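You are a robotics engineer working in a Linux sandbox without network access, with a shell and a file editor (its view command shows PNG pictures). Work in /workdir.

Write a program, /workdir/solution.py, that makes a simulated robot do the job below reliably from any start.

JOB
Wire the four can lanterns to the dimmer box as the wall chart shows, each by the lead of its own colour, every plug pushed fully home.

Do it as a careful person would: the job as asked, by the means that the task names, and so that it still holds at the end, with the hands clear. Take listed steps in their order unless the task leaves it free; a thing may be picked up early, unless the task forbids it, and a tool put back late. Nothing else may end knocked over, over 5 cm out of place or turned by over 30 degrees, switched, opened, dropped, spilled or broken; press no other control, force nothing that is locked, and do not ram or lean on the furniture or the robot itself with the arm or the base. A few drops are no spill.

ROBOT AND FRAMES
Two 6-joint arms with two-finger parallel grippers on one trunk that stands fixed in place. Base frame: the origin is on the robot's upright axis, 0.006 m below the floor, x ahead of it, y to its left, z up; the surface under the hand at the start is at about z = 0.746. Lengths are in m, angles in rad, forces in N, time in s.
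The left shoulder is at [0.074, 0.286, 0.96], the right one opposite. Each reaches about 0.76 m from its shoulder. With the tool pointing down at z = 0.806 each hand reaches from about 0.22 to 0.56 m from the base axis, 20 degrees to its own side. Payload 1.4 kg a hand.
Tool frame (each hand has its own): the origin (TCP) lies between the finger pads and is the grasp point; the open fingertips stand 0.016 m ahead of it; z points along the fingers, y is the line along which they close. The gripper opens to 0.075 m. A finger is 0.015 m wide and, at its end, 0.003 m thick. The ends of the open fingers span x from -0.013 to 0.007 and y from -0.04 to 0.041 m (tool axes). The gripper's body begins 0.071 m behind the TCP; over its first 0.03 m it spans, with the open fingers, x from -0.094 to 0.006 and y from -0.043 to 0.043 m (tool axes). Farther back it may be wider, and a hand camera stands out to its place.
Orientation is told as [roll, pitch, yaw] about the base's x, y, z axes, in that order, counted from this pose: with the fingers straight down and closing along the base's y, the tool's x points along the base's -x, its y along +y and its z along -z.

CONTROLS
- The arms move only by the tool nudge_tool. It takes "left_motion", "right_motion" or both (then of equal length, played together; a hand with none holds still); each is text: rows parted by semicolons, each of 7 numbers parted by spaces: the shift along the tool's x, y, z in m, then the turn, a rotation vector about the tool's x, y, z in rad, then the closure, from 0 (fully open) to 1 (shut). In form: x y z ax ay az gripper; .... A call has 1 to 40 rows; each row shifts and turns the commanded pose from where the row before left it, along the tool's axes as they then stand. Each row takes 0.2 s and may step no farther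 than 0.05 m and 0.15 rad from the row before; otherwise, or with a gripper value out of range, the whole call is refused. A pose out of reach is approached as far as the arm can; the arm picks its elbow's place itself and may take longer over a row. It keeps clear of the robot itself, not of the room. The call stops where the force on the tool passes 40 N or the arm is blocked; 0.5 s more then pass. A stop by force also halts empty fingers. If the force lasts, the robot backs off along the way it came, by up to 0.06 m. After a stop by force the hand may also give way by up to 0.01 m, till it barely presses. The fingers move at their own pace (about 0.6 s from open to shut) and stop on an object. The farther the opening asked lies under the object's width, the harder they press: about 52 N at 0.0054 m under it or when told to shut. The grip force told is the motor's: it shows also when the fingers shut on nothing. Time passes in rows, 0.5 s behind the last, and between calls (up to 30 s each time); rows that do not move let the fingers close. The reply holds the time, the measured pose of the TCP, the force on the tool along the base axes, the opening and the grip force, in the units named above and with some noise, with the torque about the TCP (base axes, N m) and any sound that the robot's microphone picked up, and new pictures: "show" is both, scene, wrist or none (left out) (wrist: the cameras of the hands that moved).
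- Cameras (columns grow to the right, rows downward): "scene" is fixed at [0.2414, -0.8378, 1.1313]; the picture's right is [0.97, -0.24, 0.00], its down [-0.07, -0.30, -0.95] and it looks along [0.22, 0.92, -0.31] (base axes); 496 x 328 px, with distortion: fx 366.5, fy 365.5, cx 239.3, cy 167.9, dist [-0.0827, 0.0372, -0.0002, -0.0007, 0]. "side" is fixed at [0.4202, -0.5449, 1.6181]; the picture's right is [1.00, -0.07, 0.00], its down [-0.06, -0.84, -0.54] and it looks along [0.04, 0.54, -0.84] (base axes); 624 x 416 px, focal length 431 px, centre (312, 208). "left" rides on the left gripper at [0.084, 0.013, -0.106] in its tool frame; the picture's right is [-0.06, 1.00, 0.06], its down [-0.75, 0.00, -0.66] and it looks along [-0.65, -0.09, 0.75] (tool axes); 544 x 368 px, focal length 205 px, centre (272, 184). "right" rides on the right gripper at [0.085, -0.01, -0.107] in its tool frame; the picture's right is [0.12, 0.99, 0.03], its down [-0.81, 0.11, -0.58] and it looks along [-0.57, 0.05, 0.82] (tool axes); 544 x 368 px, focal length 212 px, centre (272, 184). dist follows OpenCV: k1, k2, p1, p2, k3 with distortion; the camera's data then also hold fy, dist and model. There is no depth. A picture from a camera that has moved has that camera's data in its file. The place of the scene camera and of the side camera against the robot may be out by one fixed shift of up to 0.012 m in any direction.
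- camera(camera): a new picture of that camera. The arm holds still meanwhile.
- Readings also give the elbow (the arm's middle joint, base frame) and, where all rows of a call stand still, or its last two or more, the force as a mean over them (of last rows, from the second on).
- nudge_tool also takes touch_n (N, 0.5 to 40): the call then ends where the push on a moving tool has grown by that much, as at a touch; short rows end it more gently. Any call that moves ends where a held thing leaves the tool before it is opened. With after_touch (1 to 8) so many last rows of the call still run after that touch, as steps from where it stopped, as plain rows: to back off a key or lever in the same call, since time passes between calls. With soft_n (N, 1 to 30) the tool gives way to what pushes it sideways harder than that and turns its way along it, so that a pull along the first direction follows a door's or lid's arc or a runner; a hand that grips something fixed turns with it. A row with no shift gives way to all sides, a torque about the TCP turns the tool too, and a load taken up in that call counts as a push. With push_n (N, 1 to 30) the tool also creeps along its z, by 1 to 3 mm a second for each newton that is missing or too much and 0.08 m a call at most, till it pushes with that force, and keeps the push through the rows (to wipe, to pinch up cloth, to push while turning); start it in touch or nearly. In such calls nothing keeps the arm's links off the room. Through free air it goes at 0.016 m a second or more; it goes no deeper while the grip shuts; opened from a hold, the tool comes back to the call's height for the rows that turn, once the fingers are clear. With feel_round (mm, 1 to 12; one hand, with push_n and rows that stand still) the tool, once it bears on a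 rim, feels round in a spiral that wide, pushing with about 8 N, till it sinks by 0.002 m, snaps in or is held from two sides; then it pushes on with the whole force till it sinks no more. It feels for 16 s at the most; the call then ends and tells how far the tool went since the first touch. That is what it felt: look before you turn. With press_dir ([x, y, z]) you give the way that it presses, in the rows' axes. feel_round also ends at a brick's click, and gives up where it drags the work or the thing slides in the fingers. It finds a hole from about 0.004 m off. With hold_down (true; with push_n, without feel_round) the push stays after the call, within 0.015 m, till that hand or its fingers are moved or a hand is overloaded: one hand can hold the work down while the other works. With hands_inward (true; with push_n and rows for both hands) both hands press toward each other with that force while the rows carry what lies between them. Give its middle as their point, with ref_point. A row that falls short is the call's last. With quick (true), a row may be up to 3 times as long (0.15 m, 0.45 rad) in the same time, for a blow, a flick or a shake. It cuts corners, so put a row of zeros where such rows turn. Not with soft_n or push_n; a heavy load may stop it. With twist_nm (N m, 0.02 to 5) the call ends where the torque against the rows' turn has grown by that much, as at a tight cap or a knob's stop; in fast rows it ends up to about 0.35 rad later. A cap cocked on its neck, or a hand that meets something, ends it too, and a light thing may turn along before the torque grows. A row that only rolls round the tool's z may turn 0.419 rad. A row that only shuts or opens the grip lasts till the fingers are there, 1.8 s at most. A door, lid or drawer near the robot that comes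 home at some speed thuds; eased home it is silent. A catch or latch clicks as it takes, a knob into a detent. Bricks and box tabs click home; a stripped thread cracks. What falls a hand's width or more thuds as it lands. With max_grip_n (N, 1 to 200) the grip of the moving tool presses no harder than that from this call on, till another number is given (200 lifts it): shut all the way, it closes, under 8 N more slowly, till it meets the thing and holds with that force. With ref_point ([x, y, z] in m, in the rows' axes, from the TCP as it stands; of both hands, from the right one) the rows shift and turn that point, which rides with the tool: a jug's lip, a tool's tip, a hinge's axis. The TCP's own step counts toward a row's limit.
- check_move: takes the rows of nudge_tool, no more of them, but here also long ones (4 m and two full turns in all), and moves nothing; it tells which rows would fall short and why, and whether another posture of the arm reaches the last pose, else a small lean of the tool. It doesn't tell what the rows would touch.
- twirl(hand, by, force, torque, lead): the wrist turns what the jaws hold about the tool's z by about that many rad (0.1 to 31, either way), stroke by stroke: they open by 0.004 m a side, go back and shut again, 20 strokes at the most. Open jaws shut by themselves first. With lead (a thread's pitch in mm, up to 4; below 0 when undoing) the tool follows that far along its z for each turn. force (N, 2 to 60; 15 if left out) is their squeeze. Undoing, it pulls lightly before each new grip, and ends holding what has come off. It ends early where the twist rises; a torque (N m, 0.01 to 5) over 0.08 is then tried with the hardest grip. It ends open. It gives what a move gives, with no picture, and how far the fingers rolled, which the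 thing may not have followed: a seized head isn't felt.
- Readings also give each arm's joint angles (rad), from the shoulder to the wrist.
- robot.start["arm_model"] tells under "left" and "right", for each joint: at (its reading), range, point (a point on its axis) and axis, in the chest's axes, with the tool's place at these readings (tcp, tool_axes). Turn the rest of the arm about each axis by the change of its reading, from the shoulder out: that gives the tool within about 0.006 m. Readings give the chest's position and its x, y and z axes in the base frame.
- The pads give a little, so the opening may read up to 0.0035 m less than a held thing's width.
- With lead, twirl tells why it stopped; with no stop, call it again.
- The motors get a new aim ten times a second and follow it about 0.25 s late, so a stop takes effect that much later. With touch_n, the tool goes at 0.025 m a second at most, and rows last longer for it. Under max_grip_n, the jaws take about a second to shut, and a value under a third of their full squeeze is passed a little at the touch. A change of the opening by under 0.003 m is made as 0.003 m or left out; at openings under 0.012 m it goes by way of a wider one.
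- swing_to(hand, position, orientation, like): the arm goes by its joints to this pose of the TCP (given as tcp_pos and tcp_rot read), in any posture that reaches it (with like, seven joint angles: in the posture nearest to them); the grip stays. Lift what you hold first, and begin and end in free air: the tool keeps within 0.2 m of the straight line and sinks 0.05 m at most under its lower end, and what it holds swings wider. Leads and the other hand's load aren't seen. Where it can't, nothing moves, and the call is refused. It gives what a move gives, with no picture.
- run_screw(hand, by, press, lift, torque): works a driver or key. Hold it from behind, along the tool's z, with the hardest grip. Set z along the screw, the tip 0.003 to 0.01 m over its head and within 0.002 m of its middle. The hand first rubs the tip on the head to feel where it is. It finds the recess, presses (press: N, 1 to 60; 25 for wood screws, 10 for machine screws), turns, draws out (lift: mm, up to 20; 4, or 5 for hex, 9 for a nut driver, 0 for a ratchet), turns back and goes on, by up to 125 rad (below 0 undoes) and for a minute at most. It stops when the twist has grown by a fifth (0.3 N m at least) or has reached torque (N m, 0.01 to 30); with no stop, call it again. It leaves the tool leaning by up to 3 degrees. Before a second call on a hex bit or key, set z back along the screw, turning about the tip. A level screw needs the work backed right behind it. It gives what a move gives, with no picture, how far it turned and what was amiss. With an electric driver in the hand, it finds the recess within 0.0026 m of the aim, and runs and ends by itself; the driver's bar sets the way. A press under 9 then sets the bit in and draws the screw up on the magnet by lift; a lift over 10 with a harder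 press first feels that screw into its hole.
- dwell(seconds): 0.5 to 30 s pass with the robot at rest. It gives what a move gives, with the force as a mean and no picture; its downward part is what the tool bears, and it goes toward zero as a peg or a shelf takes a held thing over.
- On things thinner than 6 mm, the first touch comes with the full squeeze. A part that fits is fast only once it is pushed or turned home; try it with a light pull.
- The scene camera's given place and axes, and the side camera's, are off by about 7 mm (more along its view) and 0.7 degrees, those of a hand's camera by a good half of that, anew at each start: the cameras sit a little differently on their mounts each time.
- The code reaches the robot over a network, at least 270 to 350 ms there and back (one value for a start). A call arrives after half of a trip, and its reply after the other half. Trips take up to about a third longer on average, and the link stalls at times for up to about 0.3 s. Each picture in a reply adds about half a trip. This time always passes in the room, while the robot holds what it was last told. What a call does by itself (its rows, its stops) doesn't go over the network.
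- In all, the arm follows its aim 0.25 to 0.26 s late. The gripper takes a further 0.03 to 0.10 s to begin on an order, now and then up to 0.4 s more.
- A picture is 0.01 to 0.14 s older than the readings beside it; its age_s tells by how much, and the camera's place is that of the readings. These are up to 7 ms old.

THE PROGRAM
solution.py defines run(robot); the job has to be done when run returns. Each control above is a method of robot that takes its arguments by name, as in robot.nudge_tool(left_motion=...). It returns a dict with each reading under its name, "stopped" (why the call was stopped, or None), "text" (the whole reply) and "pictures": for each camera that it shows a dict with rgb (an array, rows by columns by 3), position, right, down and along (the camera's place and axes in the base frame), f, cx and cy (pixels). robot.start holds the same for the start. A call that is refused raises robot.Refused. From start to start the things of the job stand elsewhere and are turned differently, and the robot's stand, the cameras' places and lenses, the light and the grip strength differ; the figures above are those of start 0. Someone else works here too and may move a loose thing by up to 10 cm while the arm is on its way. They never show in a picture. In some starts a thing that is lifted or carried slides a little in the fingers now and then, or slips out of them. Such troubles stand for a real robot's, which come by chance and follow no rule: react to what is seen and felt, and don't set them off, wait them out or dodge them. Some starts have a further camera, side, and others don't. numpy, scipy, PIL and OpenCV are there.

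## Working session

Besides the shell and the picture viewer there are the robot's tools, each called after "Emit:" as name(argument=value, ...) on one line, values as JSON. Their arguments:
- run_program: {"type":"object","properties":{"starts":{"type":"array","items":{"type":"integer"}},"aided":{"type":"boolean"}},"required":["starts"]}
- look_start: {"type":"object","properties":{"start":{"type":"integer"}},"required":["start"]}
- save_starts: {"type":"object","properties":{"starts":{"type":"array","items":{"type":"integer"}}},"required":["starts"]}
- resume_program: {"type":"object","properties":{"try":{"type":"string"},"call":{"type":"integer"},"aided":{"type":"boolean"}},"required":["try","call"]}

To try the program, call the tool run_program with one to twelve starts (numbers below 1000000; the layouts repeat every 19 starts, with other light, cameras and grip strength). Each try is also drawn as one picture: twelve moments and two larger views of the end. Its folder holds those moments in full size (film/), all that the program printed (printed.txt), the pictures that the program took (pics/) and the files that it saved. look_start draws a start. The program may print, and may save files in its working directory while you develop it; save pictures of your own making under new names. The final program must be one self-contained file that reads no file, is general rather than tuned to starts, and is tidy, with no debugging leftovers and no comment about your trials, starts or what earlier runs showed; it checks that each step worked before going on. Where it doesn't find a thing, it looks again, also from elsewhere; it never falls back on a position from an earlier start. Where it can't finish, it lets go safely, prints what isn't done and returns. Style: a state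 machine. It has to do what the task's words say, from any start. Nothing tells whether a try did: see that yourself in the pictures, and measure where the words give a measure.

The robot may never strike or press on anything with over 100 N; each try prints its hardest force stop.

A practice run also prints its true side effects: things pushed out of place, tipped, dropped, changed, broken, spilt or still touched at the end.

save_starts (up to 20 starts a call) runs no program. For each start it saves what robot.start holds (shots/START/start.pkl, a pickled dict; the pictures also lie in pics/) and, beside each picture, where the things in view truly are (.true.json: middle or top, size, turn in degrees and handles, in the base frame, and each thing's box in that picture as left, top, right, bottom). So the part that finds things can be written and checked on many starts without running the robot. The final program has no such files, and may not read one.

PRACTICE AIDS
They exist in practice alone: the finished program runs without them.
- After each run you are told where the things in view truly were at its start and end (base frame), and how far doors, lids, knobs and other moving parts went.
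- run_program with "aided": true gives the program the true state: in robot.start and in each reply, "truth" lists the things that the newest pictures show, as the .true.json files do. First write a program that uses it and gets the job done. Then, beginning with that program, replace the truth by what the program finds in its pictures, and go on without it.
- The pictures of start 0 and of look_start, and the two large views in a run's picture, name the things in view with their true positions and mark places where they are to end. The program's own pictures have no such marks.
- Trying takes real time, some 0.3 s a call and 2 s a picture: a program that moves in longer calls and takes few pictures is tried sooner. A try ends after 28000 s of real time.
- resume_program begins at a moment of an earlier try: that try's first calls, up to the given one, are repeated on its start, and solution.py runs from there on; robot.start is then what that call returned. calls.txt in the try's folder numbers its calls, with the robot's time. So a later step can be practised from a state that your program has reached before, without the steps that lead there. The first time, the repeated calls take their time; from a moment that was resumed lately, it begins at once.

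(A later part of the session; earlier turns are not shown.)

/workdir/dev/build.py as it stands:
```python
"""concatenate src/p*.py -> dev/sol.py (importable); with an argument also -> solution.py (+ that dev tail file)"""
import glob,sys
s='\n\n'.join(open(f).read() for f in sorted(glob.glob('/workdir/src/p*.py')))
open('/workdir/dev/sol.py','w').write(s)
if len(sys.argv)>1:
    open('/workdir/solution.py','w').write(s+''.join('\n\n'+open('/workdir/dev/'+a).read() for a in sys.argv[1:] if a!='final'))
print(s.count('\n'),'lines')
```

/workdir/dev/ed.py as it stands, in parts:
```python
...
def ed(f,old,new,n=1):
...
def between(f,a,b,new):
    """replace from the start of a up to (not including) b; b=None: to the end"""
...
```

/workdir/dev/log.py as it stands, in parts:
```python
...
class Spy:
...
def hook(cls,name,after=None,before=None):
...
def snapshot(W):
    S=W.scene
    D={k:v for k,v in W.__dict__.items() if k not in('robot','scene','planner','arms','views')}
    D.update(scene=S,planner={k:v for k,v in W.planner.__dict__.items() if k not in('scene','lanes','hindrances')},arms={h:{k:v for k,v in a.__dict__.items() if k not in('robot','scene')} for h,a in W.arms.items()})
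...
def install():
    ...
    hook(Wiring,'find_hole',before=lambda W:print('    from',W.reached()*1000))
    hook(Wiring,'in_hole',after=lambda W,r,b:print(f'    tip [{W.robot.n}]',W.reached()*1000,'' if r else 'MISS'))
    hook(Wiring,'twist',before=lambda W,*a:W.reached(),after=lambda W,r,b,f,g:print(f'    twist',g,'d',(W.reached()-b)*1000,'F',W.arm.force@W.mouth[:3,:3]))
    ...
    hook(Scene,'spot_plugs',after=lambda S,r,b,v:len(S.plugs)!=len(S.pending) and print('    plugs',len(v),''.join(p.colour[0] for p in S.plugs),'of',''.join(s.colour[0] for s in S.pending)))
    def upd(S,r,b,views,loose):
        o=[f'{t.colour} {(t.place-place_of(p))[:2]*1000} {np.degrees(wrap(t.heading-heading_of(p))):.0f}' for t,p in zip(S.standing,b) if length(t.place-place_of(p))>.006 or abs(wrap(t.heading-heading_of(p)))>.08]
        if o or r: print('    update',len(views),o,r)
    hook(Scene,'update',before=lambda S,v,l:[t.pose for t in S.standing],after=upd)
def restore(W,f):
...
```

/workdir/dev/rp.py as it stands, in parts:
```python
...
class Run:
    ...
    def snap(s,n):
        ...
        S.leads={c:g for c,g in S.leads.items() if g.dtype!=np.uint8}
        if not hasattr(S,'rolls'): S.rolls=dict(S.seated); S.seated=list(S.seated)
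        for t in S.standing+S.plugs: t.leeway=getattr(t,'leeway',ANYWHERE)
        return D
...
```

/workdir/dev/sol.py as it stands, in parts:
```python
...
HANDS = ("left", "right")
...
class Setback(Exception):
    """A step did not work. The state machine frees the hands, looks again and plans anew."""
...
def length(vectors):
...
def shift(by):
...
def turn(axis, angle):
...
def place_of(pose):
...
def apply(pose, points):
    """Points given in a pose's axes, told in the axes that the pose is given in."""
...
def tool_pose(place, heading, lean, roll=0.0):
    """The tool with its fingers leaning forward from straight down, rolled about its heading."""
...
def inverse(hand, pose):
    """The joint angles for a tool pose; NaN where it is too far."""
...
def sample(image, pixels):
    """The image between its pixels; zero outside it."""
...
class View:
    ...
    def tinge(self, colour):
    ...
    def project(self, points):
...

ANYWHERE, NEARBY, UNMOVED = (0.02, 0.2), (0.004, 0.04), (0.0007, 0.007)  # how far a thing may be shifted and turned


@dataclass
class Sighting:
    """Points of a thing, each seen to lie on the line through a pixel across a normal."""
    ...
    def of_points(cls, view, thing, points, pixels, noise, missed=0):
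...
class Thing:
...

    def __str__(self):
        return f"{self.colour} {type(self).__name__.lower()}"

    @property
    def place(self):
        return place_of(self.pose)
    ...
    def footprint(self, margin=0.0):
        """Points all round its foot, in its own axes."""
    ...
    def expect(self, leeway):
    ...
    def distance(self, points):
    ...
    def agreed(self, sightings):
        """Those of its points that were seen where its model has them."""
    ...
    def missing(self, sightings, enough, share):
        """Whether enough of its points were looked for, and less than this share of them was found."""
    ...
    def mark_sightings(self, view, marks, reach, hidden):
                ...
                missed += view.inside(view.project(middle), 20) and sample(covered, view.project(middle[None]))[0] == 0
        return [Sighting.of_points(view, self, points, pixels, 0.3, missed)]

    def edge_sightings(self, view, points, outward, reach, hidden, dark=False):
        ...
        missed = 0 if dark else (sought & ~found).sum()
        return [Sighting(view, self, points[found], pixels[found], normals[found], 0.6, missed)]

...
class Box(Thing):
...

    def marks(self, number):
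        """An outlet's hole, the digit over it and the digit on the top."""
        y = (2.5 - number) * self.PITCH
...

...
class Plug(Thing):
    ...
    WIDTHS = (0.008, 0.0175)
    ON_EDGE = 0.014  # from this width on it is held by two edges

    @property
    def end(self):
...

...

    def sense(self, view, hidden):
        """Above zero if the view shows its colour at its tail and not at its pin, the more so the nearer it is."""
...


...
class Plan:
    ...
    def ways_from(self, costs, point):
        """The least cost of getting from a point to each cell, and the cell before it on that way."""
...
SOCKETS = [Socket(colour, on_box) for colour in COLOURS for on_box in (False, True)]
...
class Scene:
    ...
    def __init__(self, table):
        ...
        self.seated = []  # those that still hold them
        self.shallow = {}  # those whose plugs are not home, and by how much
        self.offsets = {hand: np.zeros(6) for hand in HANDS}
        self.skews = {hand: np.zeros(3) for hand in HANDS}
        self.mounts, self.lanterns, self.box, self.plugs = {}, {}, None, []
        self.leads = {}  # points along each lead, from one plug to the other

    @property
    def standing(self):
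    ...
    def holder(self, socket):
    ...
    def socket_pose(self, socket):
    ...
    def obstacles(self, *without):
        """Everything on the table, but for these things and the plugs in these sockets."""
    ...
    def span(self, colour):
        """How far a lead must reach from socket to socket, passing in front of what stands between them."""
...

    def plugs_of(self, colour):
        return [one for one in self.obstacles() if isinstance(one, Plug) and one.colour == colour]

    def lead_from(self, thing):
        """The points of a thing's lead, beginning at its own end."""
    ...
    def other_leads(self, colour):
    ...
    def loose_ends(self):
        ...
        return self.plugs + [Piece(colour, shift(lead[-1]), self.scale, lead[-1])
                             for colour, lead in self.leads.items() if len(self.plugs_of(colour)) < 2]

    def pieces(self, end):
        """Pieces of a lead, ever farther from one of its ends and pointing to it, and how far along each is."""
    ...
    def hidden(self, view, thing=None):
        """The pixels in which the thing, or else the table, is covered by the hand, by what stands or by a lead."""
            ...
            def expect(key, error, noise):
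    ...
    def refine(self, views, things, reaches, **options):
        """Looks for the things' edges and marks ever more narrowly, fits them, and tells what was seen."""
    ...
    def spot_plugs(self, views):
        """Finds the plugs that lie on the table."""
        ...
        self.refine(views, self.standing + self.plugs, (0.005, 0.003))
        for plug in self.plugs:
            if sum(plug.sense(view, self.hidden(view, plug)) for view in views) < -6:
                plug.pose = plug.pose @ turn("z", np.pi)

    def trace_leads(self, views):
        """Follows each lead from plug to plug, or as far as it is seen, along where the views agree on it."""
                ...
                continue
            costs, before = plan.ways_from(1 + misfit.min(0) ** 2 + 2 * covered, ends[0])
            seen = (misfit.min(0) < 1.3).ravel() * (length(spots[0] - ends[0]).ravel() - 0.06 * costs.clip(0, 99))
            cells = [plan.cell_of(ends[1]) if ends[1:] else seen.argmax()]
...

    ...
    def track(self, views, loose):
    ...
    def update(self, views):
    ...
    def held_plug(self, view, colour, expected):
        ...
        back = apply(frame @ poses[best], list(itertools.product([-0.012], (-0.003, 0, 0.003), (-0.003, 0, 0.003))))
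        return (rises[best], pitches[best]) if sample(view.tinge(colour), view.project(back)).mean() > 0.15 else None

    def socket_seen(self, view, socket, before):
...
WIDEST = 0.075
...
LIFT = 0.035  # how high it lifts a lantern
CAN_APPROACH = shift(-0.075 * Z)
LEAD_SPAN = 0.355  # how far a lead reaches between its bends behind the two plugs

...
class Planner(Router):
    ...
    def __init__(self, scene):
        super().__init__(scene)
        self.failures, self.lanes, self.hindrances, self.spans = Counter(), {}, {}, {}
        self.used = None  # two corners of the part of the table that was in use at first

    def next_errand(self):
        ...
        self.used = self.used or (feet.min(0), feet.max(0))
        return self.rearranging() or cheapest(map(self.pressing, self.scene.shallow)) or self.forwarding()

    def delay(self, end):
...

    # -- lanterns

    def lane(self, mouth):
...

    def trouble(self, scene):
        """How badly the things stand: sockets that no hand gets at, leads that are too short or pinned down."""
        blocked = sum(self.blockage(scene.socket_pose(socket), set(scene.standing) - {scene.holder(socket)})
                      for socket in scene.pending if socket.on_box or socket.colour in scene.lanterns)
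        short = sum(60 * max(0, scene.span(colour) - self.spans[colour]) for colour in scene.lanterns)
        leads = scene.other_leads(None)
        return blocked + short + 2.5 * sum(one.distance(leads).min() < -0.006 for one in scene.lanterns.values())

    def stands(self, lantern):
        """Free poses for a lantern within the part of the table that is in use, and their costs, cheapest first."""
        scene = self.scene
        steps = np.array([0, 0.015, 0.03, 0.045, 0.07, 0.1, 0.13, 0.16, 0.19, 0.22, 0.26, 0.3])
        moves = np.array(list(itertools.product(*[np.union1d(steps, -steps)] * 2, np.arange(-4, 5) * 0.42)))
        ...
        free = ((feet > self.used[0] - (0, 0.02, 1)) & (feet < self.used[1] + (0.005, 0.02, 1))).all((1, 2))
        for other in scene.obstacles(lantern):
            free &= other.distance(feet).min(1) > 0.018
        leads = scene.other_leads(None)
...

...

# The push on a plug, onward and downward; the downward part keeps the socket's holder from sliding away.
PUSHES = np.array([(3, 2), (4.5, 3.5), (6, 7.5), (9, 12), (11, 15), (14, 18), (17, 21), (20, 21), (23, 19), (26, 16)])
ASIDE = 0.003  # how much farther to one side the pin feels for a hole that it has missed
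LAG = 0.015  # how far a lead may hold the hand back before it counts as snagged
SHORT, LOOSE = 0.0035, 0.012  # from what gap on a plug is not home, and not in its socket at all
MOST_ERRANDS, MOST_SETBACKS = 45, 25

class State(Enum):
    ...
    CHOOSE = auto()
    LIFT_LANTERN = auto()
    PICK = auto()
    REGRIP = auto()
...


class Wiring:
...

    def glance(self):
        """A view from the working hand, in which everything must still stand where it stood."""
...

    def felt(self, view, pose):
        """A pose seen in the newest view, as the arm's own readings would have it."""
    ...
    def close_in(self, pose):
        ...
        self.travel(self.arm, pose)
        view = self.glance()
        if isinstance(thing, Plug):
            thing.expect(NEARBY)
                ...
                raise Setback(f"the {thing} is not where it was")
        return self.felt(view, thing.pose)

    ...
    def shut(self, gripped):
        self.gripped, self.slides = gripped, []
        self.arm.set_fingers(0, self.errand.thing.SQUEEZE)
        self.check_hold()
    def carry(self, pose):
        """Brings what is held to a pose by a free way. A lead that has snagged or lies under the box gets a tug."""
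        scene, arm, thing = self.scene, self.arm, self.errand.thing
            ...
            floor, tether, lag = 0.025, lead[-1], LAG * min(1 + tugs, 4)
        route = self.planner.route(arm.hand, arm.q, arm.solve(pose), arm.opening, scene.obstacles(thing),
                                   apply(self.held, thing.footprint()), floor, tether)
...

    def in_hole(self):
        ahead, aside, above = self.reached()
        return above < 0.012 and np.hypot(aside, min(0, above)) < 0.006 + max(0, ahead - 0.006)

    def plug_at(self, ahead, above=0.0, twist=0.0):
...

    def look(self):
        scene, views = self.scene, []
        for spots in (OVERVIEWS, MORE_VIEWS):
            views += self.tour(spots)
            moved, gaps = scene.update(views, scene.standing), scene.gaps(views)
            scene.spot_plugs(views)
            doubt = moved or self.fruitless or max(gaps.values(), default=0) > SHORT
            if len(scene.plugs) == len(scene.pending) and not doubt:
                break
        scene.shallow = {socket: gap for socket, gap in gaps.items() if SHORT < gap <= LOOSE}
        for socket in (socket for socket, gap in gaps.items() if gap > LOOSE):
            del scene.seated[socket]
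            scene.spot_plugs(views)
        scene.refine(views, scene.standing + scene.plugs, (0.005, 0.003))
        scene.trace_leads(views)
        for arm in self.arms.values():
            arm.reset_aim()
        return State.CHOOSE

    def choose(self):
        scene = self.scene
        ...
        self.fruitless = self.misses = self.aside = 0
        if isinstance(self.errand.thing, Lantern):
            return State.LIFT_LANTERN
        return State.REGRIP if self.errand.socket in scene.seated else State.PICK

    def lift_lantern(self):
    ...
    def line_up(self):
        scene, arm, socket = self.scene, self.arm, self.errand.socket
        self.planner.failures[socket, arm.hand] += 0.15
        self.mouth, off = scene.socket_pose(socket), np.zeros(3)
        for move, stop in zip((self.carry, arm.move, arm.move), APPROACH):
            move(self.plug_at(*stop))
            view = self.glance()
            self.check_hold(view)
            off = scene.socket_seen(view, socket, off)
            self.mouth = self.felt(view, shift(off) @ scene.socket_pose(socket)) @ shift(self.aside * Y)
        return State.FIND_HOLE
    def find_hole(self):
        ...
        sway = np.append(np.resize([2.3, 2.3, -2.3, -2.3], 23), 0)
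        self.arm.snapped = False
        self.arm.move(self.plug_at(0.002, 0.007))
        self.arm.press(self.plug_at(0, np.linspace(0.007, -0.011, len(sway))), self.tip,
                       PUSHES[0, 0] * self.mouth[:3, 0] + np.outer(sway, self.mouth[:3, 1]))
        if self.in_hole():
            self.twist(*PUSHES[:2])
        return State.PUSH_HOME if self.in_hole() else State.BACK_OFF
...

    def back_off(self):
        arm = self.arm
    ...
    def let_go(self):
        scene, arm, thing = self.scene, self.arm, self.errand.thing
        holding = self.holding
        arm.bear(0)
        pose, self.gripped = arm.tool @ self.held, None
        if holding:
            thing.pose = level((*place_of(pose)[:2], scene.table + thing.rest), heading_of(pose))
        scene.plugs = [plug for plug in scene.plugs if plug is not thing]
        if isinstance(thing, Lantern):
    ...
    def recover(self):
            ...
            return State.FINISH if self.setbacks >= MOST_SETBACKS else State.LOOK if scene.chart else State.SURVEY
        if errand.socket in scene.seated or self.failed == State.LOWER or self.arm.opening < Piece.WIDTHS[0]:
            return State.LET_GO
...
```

```bash
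cd /workdir/dev && python3 - <<'E'
from ed import *
# --- plug direction memory
ed('p3','''    ON_EDGE = 0.014  # from this width on it is held by two edges
''','''    ON_EDGE = 0.014  # from this width on it is held by two edges
    REVERSED = -6  # below this sense it lies the other way round
''')
ed('p4','''        for plug in self.plugs:
            if sum(plug.sense(view, self.hidden(view, plug)) for view in views) < -6:
                plug.pose = plug.pose @ turn("z", np.pi)
''','''        for plug in self.plugs:
            if sum(plug.sense(view, self.hidden(view, plug)) for view in views + self.close_ups) < Plug.REVERSED:
                plug.pose = plug.pose @ turn("z", np.pi)
''')
ed('p4','''        self.leads = {}  # points along each lead, from one plug to the other
''','''        self.leads = {}  # points along each lead, from one plug to the other
        self.close_ups = []  # near views of plugs, since which nothing has been moved
''')
ed('p4','''        self.shallow = {}  # those whose plugs are not home, and by how much
''','''        self.snapped = set()  # those in which they were heard to snap in
        self.shallow = {}  # those whose plugs are not home, and by how much
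''')
ed('p4','''                             for colour, lead in self.leads.items() if len(self.plugs_of(colour)) < 2]
''','''                             for colour, lead in self.leads.items() if len(self.plugs_of(colour)) < 2
                             and any(socket.colour == colour and socket not in self.rolls for socket in SOCKETS)]
''')
ed('p4','''            costs, before = plan.ways_from(1 + misfit.min(0) ** 2 + 2 * covered, ends[0])
''','''            handled = any(socket.colour == colour for socket in self.rolls)
            costs, before = plan.ways_from(1 + misfit.min(0) ** 2 + 2 * handled * covered, ends[0])
''')
ed('p4','''    def plugs_of(self''','''    def havens(self):
        """The box, pushed back so far that it is off the leads that lie under it; nothing if it is clear of them."""
        depth, width = np.multiply(Box.SOLIDS[0][:2], self.scale)
        x, y, _ = apply(np.linalg.inv(self.box.pose), self.other_leads(None)).T
        deep = (x + depth)[(abs(y) < width + 0.002) & (x < depth)].max(initial=0)
        return [] if deep < 0.004 or self.rolls else [Box("box", self.box.pose @ shift((deep + 0.012) * X), self.scale)]

    def plugs_of(self''')
ed('p4','''        return (rises[best], pitches[best]) if sample(view.tinge(colour), view.project(back)).mean() > 0.15 else None
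''','''        there = sample((view.tinge(colour) > 0.15) | view.coloured, view.project(back)).mean() > 0.6
        return (rises[best], pitches[best]) if there else None
''')
# --- planner
ed('p6','''        self.failures, self.lanes, self.hindrances, self.spans = Counter(), {}, {}, {}
''','''        self.failures, self.lanes, self.hindrances, self.spans, self.havens = Counter(), {}, {}, {}, []
''')
ed('p6','''        return self.rearranging() or cheapest(map(self.pressing, self.scene.shallow)) or self.forwarding()
''','''        self.havens = self.scene.havens() if self.failures["box"] < 3 else []
        return (self.rearranging() or cheapest(map(self.shoving, self.havens))
                or cheapest(map(self.pressing, self.scene.shallow)) or self.forwarding())
''')
ed('p6','''    # -- lanterns
''','''    # -- the box and the lanterns

    def shoving(self, haven):
        """The errand that pushes the box back with the tips of the open fingers."""
        box, errands = self.scene.box, []
        for hand, lean in itertools.product(HANDS, (0.88, 0.8)):
            grip = tool_pose(np.array([-0.048, 0, 0.038]) * box.scale, 0.0, lean) @ shift(-FINGERTIPS)
            q = inverse(hand, np.array([box.pose @ BOX_APPROACH, haven.pose @ shift(0.02 * X)]) @ grip)
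            room = self.room(hand, q, WIDEST, self.scene.obstacles(box), floor=0).min()
            cost = crowding(room, 0.012) + crowding(self.slack(hand, q).min(), 0.5) - lean if room > 0.002 else np.inf
            errands.append(Errand(hand, box, grip, WIDEST, cost, haven.pose))
        return cheapest(errands)
''')
ed('p6','''CAN_APPROACH = shift(-0.075 * Z)
''','''CAN_APPROACH, BOX_APPROACH = shift(-0.075 * Z), shift((-0.025, 0, 0.02))
FINGERTIPS = np.array([-0.011, 0, 0.016])  # midway between their foremost corners
''')
between('p6','    def trouble(','    def stands(','''    def trouble(self, scene):
        """How badly the things stand: sockets that no hand gets at, leads too short or pinned, no room for the box."""
        things, leads = {*scene.standing, *self.havens}, scene.other_leads(None)
        blocked = sum(self.blockage(scene.socket_pose(socket), [one for one in things if one.colour != scene.holder(socket).colour])
                      for socket in scene.pending if socket.on_box or socket.colour in scene.lanterns)
        short = sum(60 * max(0, scene.span(colour) - self.spans[colour]) for colour in scene.lanterns)
        pinning = sum(one.distance(leads).min() < -0.005 for one in scene.lanterns.values())
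        behind = sum(haven.distance(apply(one.pose, one.footprint())).min() < 0.003
                     for haven in self.havens for one in scene.lanterns.values())
        return blocked + short + 3 * pinning + 4 * behind

''')
ed('p6','for other in scene.obstacles(lantern):\n            free','for other in scene.obstacles(lantern) + self.havens:\n            free')
# --- machine
ed('p7','''# The push on a plug, onward and downward; the downward part keeps the socket's holder from sliding away.
PUSHES = np.array([(3, 2), (4.5, 3.5), (6, 7.5), (9, 12), (11, 15), (14, 18), (17, 21), (20, 21), (23, 19), (26, 16)])
''','''# The push on a plug, onward and downward. The downward part keeps the socket's holder from sliding away;
# it grows late, since much of it cocks the plug between the fingers.
PUSHES = np.array([(3, 2), (4.5, 3.5), (6, 7), (8, 7.5), (10, 8.5), (12, 9.5), (14, 12), (16, 16), (18, 19)])
''')
ed('p7','''SHORT, LOOSE = 0.0035, 0.012  # from what gap on a plug is not home, and not in its socket at all
''','''SHORT, LOOSE = 0.0045, 0.012  # from what gap on a plug is not home even if it has snapped in, and not in at all
''')
ed('p7','    LIFT_LANTERN = auto()\n','    SHOVE_BOX = auto()\n    LIFT_LANTERN = auto()\n')
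between('p7','    def glance(','    def felt(','''    def glance(self, loose=None, marks=0):
        """A view from the working hand. What is near must stand as before, the loose thing show so many marks."""
        scene, view = self.scene, self.view(self.arm)
        sightings = scene.track([view], [loose])
        for thing in scene.standing:
            if thing.missing(sightings, 12, 0.4) and length(thing.place - view.eye) < 0.3:
                raise Setback(f"the {thing} has been moved")
        if marks and len(loose.agreed(s for s in sightings if s.noise == MARK_NOISE)) < 2 * marks:
            raise Setback(f"the {loose} does not show its socket")
        return view

''')
ed('p3','''        return [Sighting.of_points(view, self, points, pixels, 0.3, missed)]''','''        return [Sighting.of_points(view, self, points, pixels, MARK_NOISE, missed)]''')
ed('p3','normals[found], 0.6, missed)]','normals[found], EDGE_NOISE, missed)]')
ed('p3','''may be shifted and turned
''','''may be shifted and turned
MARK_NOISE, EDGE_NOISE = 0.3, 0.6  # in pixels
''')
ed('p3','''    def marks(self, number):
        """An outlet's''','''    def __str__(self):
        return "dimmer box"

    def marks(self, number):
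        """An outlet's''')
between('p7','        view = self.glance()\n        if isinstance(thing, Plug)','        return self.felt(view, thing.pose)','''        view = self.glance(thing)
        if isinstance(thing, Plug):
            thing.expect(NEARBY)
            scene.close_ups.append(view)
            sightings = scene.refine([view], [*scene.standing, thing], (0.008, 0.004, 0.002))
            if thing.missing(sightings, 0, 0.4) or len(thing.agreed(sightings)) < 6:
                raise Setback(f"the {thing} is not where it was")
            if thing.sense(view, scene.hidden(view, thing)) < Plug.REVERSED:
                raise Setback(f"the {thing} lies the other way round")
''')
ed('p7','        self.gripped, self.slides = gripped, []\n','        self.gripped, self.slides, self.scene.close_ups = gripped, [], []\n')
between('p7','''        """Brings what is held to a pose by a free way. A lead''','        route = self.planner','''        """Brings what is held to a pose by a free way. A lead that has snagged before gets a harder tug."""
        scene, arm, thing = self.scene, self.arm, self.errand.thing
        floor, tether, lag = 0, None, None
        if not isinstance(thing, Lantern):
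            floor, tether, lag = 0.025, scene.lead_from(thing)[-1], LAG * min(1 + self.snags[thing.colour], 4)
''')
ed('p7','''    def in_hole(self):
        ahead, aside, above = self.reached()
        return above < 0.012 and np.hypot(aside, min(0, above)) < 0.006 + max(0, ahead - 0.006)
''','''    def in_hole(self, within):
        _, aside, above = self.reached()
        return above < 0.012 and np.hypot(aside, min(0, above)) < within
''')
between('p7','    def look(self):','    def choose(','''    def look(self):
        scene, views = self.scene, []
        for spots in (OVERVIEWS, MORE_VIEWS):
            views += self.tour(spots)
            settled, gaps = scene.update(views), scene.gaps(views)
            scene.seated = [socket for socket, gap in gaps.items() if gap < LOOSE]
            scene.shallow = {socket: gaps[socket] for socket in scene.seated
                             if gaps[socket] > (SHORT if socket in scene.snapped else 0)}
            scene.spot_plugs(views)
            doubt = self.failed or self.fruitless or scene.shallow or len(scene.seated) < len(gaps)
            if settled and not doubt and len(scene.plugs) == len(scene.pending):
                break
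        scene.trace_leads(views)
        for arm in self.arms.values():
            arm.reset_aim()
        self.failed = None
        return State.CHOOSE

''')
ed('p7','''        if isinstance(self.errand.thing, Lantern):
            return State.LIFT_LANTERN
        return State.REGRIP if self.errand.socket in scene.seated else State.PICK
''','''        if self.errand.thing in scene.standing:
            return State.SHOVE_BOX if self.errand.thing is scene.box else State.LIFT_LANTERN
        return State.REGRIP if self.errand.socket in scene.seated else State.PICK

    def shove_box(self):
        """Presses the fingertips on the box's front, raises that over the leads and slides the box back."""
        arm, box, grip = self.arm, self.errand.thing, self.errand.grip
        self.planner.failures[box.colour] += 1
        far, pose = length(place_of(self.errand.goal) - box.place), self.close_in(box.pose @ BOX_APPROACH @ grip)
        arm.move(pose @ shift(-0.005 * X) @ grip, pose @ shift(0.003 * X) @ grip)
        path = [(0, 0, 0), *np.linspace(0 * Z, 0.012 * Z, 5), *np.linspace(0.012 * Z, (far, 0, 0.012), 12)]
        for push in (6, 9, 12):
            arm.press(pose @ shift(path) @ grip, FINGERTIPS, push * pose[:3, 0] + 2 * Z)
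            path, ahead = path[-1:], place_of(np.linalg.inv(pose) @ arm.tool @ np.linalg.inv(grip))[0]
            if ahead > far - 0.002:
                break
        arm.move(pose @ shift(ahead * X) @ grip, pose @ shift((ahead - 0.025) * X) @ grip, stride=0.005)
        return State.LOOK
''')
ed('p7','''        self.planner.failures[socket, arm.hand] += 0.15
        self.mouth, off = scene.socket_pose(socket), np.zeros(3)
        for move, stop in zip((self.carry, arm.move, arm.move), APPROACH):
            move(self.plug_at(*stop))
            view = self.glance()
''','''        self.planner.failures[socket, arm.hand] += 0.15
        self.mouth, off = scene.socket_pose(socket), np.zeros(3)
        marks = 2 if socket.on_box else self.planner.failures[socket, arm.hand] < 0.2
        for stop in APPROACH:
            first = stop is APPROACH[0]
            (self.carry if first else arm.move)(self.plug_at(*stop))
            view = self.glance(scene.holder(socket), marks) if first else self.glance()
''')
between('p7','        if self.in_hole():\n','    def back_off(','''        if self.in_hole(0.006):
            self.twist(*PUSHES[:2])
        return State.PUSH_HOME if self.in_hole(0.006) else State.BACK_OFF

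    def push_home(self):
        """Pushes ever harder till the plug snaps in, and once more so that it is fully home, or till its holder slides."""
        scene, arm, socket = self.scene, self.arm, self.errand.socket
        scene.rolls[socket] = self.errand.roll + np.pi / 4 * (arm.opening > Plug.ON_EDGE)
        start = self.reached()[0]
        for before, after in itertools.pairwise(PUSHES[1:]):
            snapped = arm.snapped
            self.twist(before, after)
            if not (arm.snapped or self.in_hole(0.013) or socket in scene.seated):
                del scene.rolls[socket]
                return State.BACK_OFF
            if snapped or self.reached()[0] > start + 0.014:
                break
        return State.LET_GO

''')
ed('p7','''        holding = self.holding
        arm.bear(0)
''','''        holding = self.holding
        if arm.snapped:
            scene.snapped.add(self.errand.socket)
        arm.snapped = False
        arm.bear(0)
''')
ed('p7','if errand.socket in scene.seated or self.failed == State.LOWER or','if errand.socket in scene.seated or self.failed in (State.PUSH_HOME, State.LOWER, State.LET_GO) or')
ed('p7','        self.arm.snapped = False\n        self.arm.move(self.plug_at(0.002','        self.arm.snapped = False\n        self.scene.snapped.discard(self.errand.socket)\n        self.arm.move(self.plug_at(0.002')
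ed('rp.py',"S.seated=list(S.seated)\n","S.seated=list(S.seated); S.close_ups=[]; S.snapped=set(S.seated)\n")
ed('log.py',"def upd(S,r,b,views,loose):","def upd(S,r,b,views):")
ed('log.py',"if o or r: print('    update'","if o: print('    update'")
ed('log.py',"before=lambda S,v,l:[t.pose for t in S.standing],after=upd)","before=lambda S,v:[t.pose for t in S.standing],after=upd)\n    hook(Wiring,'glance',before=lambda W,*a:[t.pose for t in W.scene.standing],after=lambda W,r,b,*a:upd(W.scene,'',b,[r]))")
ed('log.py',"after=lambda W,r,b:print(f'    tip","after=lambda W,r,b,w:print(f'    tip")
ed('log.py',"    S=W.scene\n    D=","    S=copy.copy(W.scene); S.close_ups=[]\n    D=")
E
python3 build.py; cat t_survey.py t_plan.py ds.py
```

```text
2134 lines
import os; os.environ['OMP_NUM_THREADS']='1'; os.environ['OPENBLAS_NUM_THREADS']='1'
from sol import *
import ds,sys,time,pickle
np.set_printoptions(precision=1,suppress=True,linewidth=200)
def read(r,h):
    T=shift(r[h+'_tcp_pos']); T[:3,:3]=Rotation.from_euler('xyz',r[h+'_tcp_rot']).as_matrix(); return T@FINGERS_DOWN
def mk(h,r,c,o=[]): return View(c,h,inverse(h,read(r,h)),r[h+'_width'],o)
def load(k,use=(0,1,2,3,4,5,7)):
    V,st=ds.views(k); S=Scene(0.741)
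    for h in HANDS: S.mounts[h]=true_mount([mk(h,st,st['pictures'][h])])
    O=dict(left='right',right='left')
    return S,[mk(*v,arm_hulls(O[v[0]],inverse(O[v[0]],read(v[1],O[v[0]])),0,S.mounts[O[v[0]]])) for i,v in enumerate(V) if i//2 in use]
def report(k,S):
    T=ds.truth(k); E=[];A=[];P=[];B=[]
    for t in S.standing:
        n='dimmer box' if t is S.box else t.colour+' can lantern'
        if n in T: E.append(t.place[:2]-T[n]['centre'][:2]); A.append(np.degrees(wrap(t.heading-np.radians(T[n]['yaw']+90))))
    for p in S.plugs:
        t=min(T[p.colour+' plug'],key=lambda t:length(p.place-t['centre'])); P.append(length((p.place-t['centre'])[:2]-np.mean(E,0))); B.append(np.degrees(wrap(p.heading-t['head'])))
    return f"{k} tab {1000*(S.table-T['blue can lantern']['foot_top_z'][0]):.1f} s {S.scale/(T['blue can lantern']['size'][2]/.167):.3f} shift {np.mean(E,0)*1000} dev {length(E-np.mean(E,0)).max()*1000:.1f} yaw {np.array(A)} plugs {len(P)} {max(P)*1000:.1f} {max(np.abs(B)):.0f}"
def one(k):
    S,views=load(k); t=time.time(); ok=S.survey(views)
    if not ok: return f'{k} failed'
    o=report(k,S)+f' t {time.time()-t:.0f} '+''
    t=time.time(); S.trace_leads(views[:8]); o+=f'trace {time.time()-t:.1f} '+str([round(len(l)*4/S.scale) for l in S.leads.values()])
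    pickle.dump(S,open(f'scene_{k}.pkl','wb')); return o
if __name__=='__main__':
    from multiprocessing import Pool
    cv2.setNumThreads(1)
    for o in Pool(2).imap(one,[int(a) for a in sys.argv[1:]] or range(19)): print(o,flush=True)
import os; os.environ['OMP_NUM_THREADS']='1'; os.environ['OPENBLAS_NUM_THREADS']='1'
from draw import *
import time,sys,traceback
sk=lambda s:s.colour[0]+'LB'[s.on_box]
def one(k):
    S=scene(k); S.chart=CH; P=Planner(S); o=f'{k:2d} '; T=[]; ims=[]
    try:
      for n in range(16):
        if not S.pending: break
        t=time.time(); e=P.next_errand(); T.append(time.time()-t)
        if not e: o+=' STUCK '+' '.join(map(sk,S.pending)); break
        th=e.thing
        if isinstance(th,Lantern):
            o+=f'[{th.colour[0]} {e.hand[0]} {length(place_of(e.goal)-th.place)*100:.0f}cm {np.degrees(wrap(heading_of(e.goal)-th.heading)):.0f}] '
            ims.append(draw(S,extra=[(apply(e.goal,th.footprint()),COL[th.colour])]))
            th.pose=e.goal
        elif e.socket:
            o+=f'{sk(e.socket)}{e.hand[0]}{e.cost:.1f}'+'s'*int(abs(rotation_of(e.skew)[2])>.01)+'t'*int(abs(rotation_of(e.skew)[0])>.01)+' '
            for ot in S.plugs:
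                if ot is not th and ot.colour==th.colour:
                    a=S.plug_in(e.socket).end; d=ot.place-a
                    if length(d)>.38: ot.pose=level((*(a+unit(d)*.38)[:2],ot.place[2]),np.arctan2(d[1],d[0]))
                    S.leads[th.colour]=np.linspace(th.end,ot.end,100); S.leads[th.colour][-9:]=apply(ot.pose,np.outer(np.linspace(-.055,-.023,9),X))
            S.seated[e.socket]=e.roll; S.leads[th.colour]=S.drape(th,S.plug_in(e.socket).pose); S.plugs.remove(th)
        else:
            if isinstance(th,Piece):
                pl=min((p for p in S.plugs if p.colour==th.colour),key=lambda p:length(p.end-th.end)); g=e.goal@shift(length(pl.place-th.place)*X)
                o+=f'<drag {th.colour[0]}{e.hand[0]}{e.cost:.1f}> '
            else: pl,g=th,e.goal; o+=f'({th.colour[0]}{e.hand[0]}{e.cost:.1f} {length(place_of(g)-th.place)*100:.0f}cm) '
            ims.append(draw(S,extra=[(np.linspace(th.place,place_of(e.goal),20),(0,0,0)),(apply(g,np.outer(np.linspace(-.02,.02,20),X)),(255,0,255))]))
            S.leads[pl.colour]=S.drape(pl,g); pl.pose=g
    except Exception: o+=traceback.format_exc()
    return o+f' t {max(T):.0f}/{sum(T):.0f}',ims,k
from multiprocessing import Pool
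I=[];N=[]
for o,ims,k in Pool(2).imap(one,[int(a) for a in sys.argv[1:]] or range(19)): print(o,flush=True); I+=ims; N+=[k]*len(ims)
pickle.dump((I,N),open('/tmp/ims.pkl','wb'))
if I: mont([i[20:300] for i in I[:12]],3,'../view/a.png',N[:12])
"""survey dataset"""
import pickle,glob,numpy as np,os,json
def folder(k): return glob.glob(f'/workdir/runs/02[23]_start{190+k}')[0]
def views(k):
    L=pickle.load(open(folder(k)+'/log.pkl','rb'))
    return [(e[0],e[2],e[3]['pictures'][e[0]]) for e in L if e[1]=='look'],L[-1][2]
def truth(k):
    f=f'/workdir/dev/truth_{k}.json'
    if os.path.exists(f): return json.load(open(f))
    L=pickle.load(open(folder(k)+'/log.pkl','rb')); T={}
    for e in L:
        if e[1]=='look':
            for t in e[3]['truth']:
                if 'plug' in t['name']:
                    P=T.setdefault(t['name'],[])
                    if all(np.linalg.norm(np.subtract(t['centre'],p['centre']))>.03 for p in P): P.append(t)
                else: T.setdefault(t['name'],t)
    for c in ('red','yellow','green','blue'):
        for t in T[c+' plug']:
            p=np.array(t['centre']); q=min([np.array(x) for x in T[c+' lead']['corners']],key=lambda q:abs(np.linalg.norm(q-p)-.021))
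            t['head']=float(np.arctan2(*(p-q)[[1,0]]))
    json.dump(T,open(f,'w')); return T
```

```bash
cd /workdir/dev && python3 - <<'E'
from ed import *
ed('p7','        return above < 0.012 and np.hypot(aside, min(0, above)) < within\n','        return self.arm.snapped or above < 0.012 and np.hypot(aside, min(0, above)) < within\n')
ed('p7','if not (arm.snapped or self.in_hole(0.013) or','if not (self.in_hole(0.013) or')
ed('t_plan.py','if isinstance(th,Lantern):','if isinstance(th,(Lantern,Box)):')
ed('t_plan.py',"o+=f'[{th.colour[0]} {e.hand[0]}","o+=f'[{th.colour[:3]} {e.hand[0]}")
ed('t_plan.py','S.seated[e.socket]=e.roll;','S.rolls[e.socket]=e.roll; S.seated.append(e.socket);')
ed('t_survey.py',"    pickle.dump(S,","    o+=' haven '+str([round(length(h.place-S.box.place)*1000) for h in S.havens()])+' pin '+str({c:round(l.distance(S.other_leads(None)).min()*1000) for c,l in S.lanterns.items() if l.distance(S.other_leads(None)).min()<0.002})\n    pickle.dump(S,")
E
python3 build.py; python3 t_survey.py | sed 's/ shift.*dev/ dev/' | cut -c1-190; python3 t_plan.py
```

```text
2134 lines
0 tab 0.8 s 0.992 dev 9.5 yaw [1.2 1.5 2.1 1.7 1.2] plugs 8 11.7 3 t 10 trace 1.6 [402, 406, 402, 406] haven [] pin {'yellow': -4}
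1 tab 0.5 s 1.004 dev 0.8 yaw [-0.4 -0.2 -0.3  0.1 -0.6] plugs 8 1.2 3 t 10 trace 1.6 [413, 417, 417, 413] haven [16] pin {}
2 tab 0.0 s 1.001 dev 8.6 yaw [0.8 1.5 1.5 1.9 1.3] plugs 8 10.9 2 t 10 trace 1.5 [415, 423, 419, 423] haven [] pin {}
3 tab 4.0 s 0.986 dev 4.2 yaw [ 0.6  0.5  1.   0.3 -0. ] plugs 8 4.1 2 t 10 trace 1.5 [429, 434, 429, 438] haven [] pin {}
4 tab 0.0 s 0.996 dev 5.0 yaw [1.  1.1 1.1 1.  1.3] plugs 8 6.5 3 t 9 trace 1.5 [424, 428, 420, 428] haven [47] pin {}
5 tab -3.4 s 1.003 dev 12.5 yaw [3.2 2.4 2.4 2.6 2.2] plugs 8 17.8 5 t 10 trace 1.5 [421, 413, 413, 417] haven [19] pin {'yellow': -32}
6 tab -1.3 s 0.996 dev 3.4 yaw [-0.1  0.   0.1  0.4  0.2] plugs 8 3.4 2 t 9 trace 1.5 [401, 401, 398, 401] haven [] pin {}
7 tab 1.6 s 1.002 dev 1.1 yaw [-0.6  0.5 -0.6 -0.4  0.1] plugs 8 2.4 3 t 10 trace 1.5 [431, 431, 431, 422] haven [] pin {}
8 tab 0.3 s 0.995 dev 10.1 yaw [-1.7 -1.7 -2.4 -1.6 -2.2] plugs 8 9.5 3 t 9 trace 1.3 [429, 429, 429, 429] haven [] pin {}
9 tab 3.9 s 0.989 dev 3.5 yaw [ 0.4  0.2 -0.4  0.2  0.7] plugs 8 5.5 3 t 10 trace 1.5 [426, 418, 418, 422] haven [] pin {}
10 tab -1.1 s 0.996 dev 2.9 yaw [ 0.2  1.  -0.1  0.5] plugs 8 3.4 4 t 10 trace 1.5 [402, 402, 406, 398] haven [] pin {}
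11 tab 0.2 s 1.001 dev 9.2 yaw [1.2 1.4 1.6 1.2 2.3] plugs 8 11.7 4 t 10 trace 1.6 [411, 411, 407, 407] haven [] pin {}
12 tab -0.7 s 1.011 dev 8.3 yaw [-2.3 -2.2 -2.1 -1.5 -1.2] plugs 8 14.3 4 t 10 trace 1.6 [400, 396, 400, 400] haven [] pin {}
13 tab 2.7 s 0.989 dev 3.1 yaw [-0.3  0.5  0.6  0.9  0.7] plugs 8 3.7 2 t 11 trace 1.7 [402, 406, 398, 402] haven [] pin {}
14 tab 1.2 s 0.997 dev 6.0 yaw [0.8 0.8 0.1 1.  0.8] plugs 8 8.4 3 t 10 trace 1.6 [399, 395, 395, 399] haven [] pin {}
15 tab 1.2 s 0.997 dev 3.3 yaw [-0.4 -1.1 -0.8 -0.7 -0.6] plugs 8 5.2 2 t 10 trace 1.7 [422, 422, 414, 418] haven [] pin {}
16 tab -0.9 s 1.005 dev 8.2 yaw [-1.2 -2.2 -1.6 -1.4 -1. ] plugs 8 10.7 4 t 11 trace 1.5 [400, 388, 400, 396] haven [] pin {}
17 tab 4.9 s 0.992 dev 7.6 yaw [-1.3 -1.5 -1.1 -1.4 -1.8] plugs 8 9.4 3 t 10 trace 1.6 [428, 428, 424, 428] haven [] pin {}
18 tab -0.6 s 0.990 dev 2.4 yaw [-0.8 -0.9 -0.8 -1.5 -1.1] plugs 8 6.0 4 t 10 trace 1.5 [432, 444, 427, 432] haven [65] pin {}
 0 gBr1.1 rLr0.9 (br1.3 19cm) rBr0.0 bLr0.8 gLr0.6 yLr1.1 <drag yl2.4> yBr0.0 <drag br5.5> <drag br1.6> <drag br0.7> bBr-1.0  t 1/5
 1 [red l 5cm -24] [box l 2cm 0] yBl1.0s yLl1.0t rBl1.0s [yel l 5cm 0] gBr1.1 bBl1.3s gLr1.5s (br1.7 26cm) bLr0.4s (rl2.2 15cm) rLl0.6s  t 1/4
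 2 [yel l 4cm 0] [gre r 0cm -24] bLl1.0 yBl1.9 rBl2.3 (br2.0 14cm) bBl-0.2 yLr0.4 rLl0.7 gLr0.7s <drag gr3.4> <drag gr3.8> gBl1.1s  t 2/9
 3 gBr1.1 bBr1.2 yBr1.5s yLr0.3 rLr1.7 rBl0.4 bLr0.7s (gr4.0 14cm) gLr-0.1  t 0/2
 4 [yel r 11cm 0] [box l 5cm 0] gBr1.1 yBr1.2 yLr0.5s rBl1.3s rLl1.2s bBr1.4s (gr1.6 22cm) gLr0.6s bLr1.0s  t 1/3
 5 [red l 2cm -96] [gre r 5cm 48] [yel l 17cm 0] [red l 0cm 24] [box l 2cm 0] yBr1.3 yLl0.4s rBr1.0 gBr1.1 rLr1.1 bLr1.2s gLr2.2 (br2.4 17cm) bBr0.5s  t 5/15
 6 [gre r 11cm -48] [red l 4cm 24] bBr1.2 yLr1.5t yBr0.9s bLr1.0s rLl1.5s rBl1.3 gBr0.8 (gr1.3 26cm) gLr0.3  t 4/6
 7 [red l 4cm -24] yLr1.3 bBl1.5 bLr1.6s <drag yr2.9> yBl-0.5 (rr1.9 12cm) rLl0.5 gBl1.1 (rr2.5 12cm) [gre r 19cm 0] gLl2.1 <drag rr2.3> rBl-0.1  t 4/19
 8 [red l 3cm 24] gBr0.9 bBr1.2 yBr1.3 <drag yr2.8> yLl1.0 rBr1.1 (rl1.6 5cm) rLr0.6 (br1.7 36cm) gLr0.6s bLr0.8  t 1/4
 9 [yel l 0cm 24] yLl0.7 gLr-0.2 gBr0.4 rBr1.0 rLr0.2 yBl0.3 bBr1.9s (br1.5 20cm) bLr0.4  t 1/3
10 [red l 4cm -24] bLr1.0 yLr1.0s yBl0.2 rBl0.9 (rl1.8 14cm) rLl0.6s gBl2.4 gLr1.3s <drag br2.6> <drag br1.5> bBr0.2  t 2/8
11 [yel l 2cm 24] bBl1.3s yLl1.3s bLr0.4 gBl0.9 rLl1.0s rBl-0.2 gLl3.0 <drag yl3.6> <drag yl1.1> yBl-0.2  t 1/5
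12 [yel l 5cm 0] gBr1.1s (gr1.7 11cm) gLr0.4 [gre r 31cm 0] (yr1.5 13cm) yBr0.8 rBr1.2 rLl1.5s (bl2.1 5cm) bBr0.9 (bl1.4 29cm) yLr0.5s bLr0.9s  t 6/22
13 yLr0.9 yBl0.3 bLr1.1 bBr0.2 gLl1.0s gBr0.4 rLr1.1s rBl0.3  t 0/1
14 gBr0.8 gLl0.3 bBr1.0 rLr3.2s rBr1.6t yLr1.2s yBr0.4s bLr0.2s  t 2/4
15 [blu r 0cm 24] yLl0.8 yBl0.9s bBr1.2 rBr1.2s rLr0.6 (gr2.0 6cm) gLl1.0s gBr1.3 (bl4.5 44cm) (bl2.5 15cm) bLr0.9  t 1/3
16 [gre r 3cm 0] bLr0.6s [gre r 4cm 0] gLl1.0 gBr0.5 rBl1.5s yBr1.7t rLl2.2s yLr0.9s  STUCK bB t 1/3
17 [gre r 7cm 48] gLr0.8 gBr0.2 yLr0.9 bBr1.0 rBr1.3 rLl1.5s yBr0.4 (br1.7 34cm) bLr0.8s  t 3/5
18 [gre r 34cm 0] [red r 30cm 0] [box l 6cm 0] rBr0.8 gLr0.7 gBl0.3 bLr1.3 rLr1.1 [blu r 2cm -24] yBr1.9s bBr0.2 <drag yr2.3> yLl-0.0  t 3/7
```

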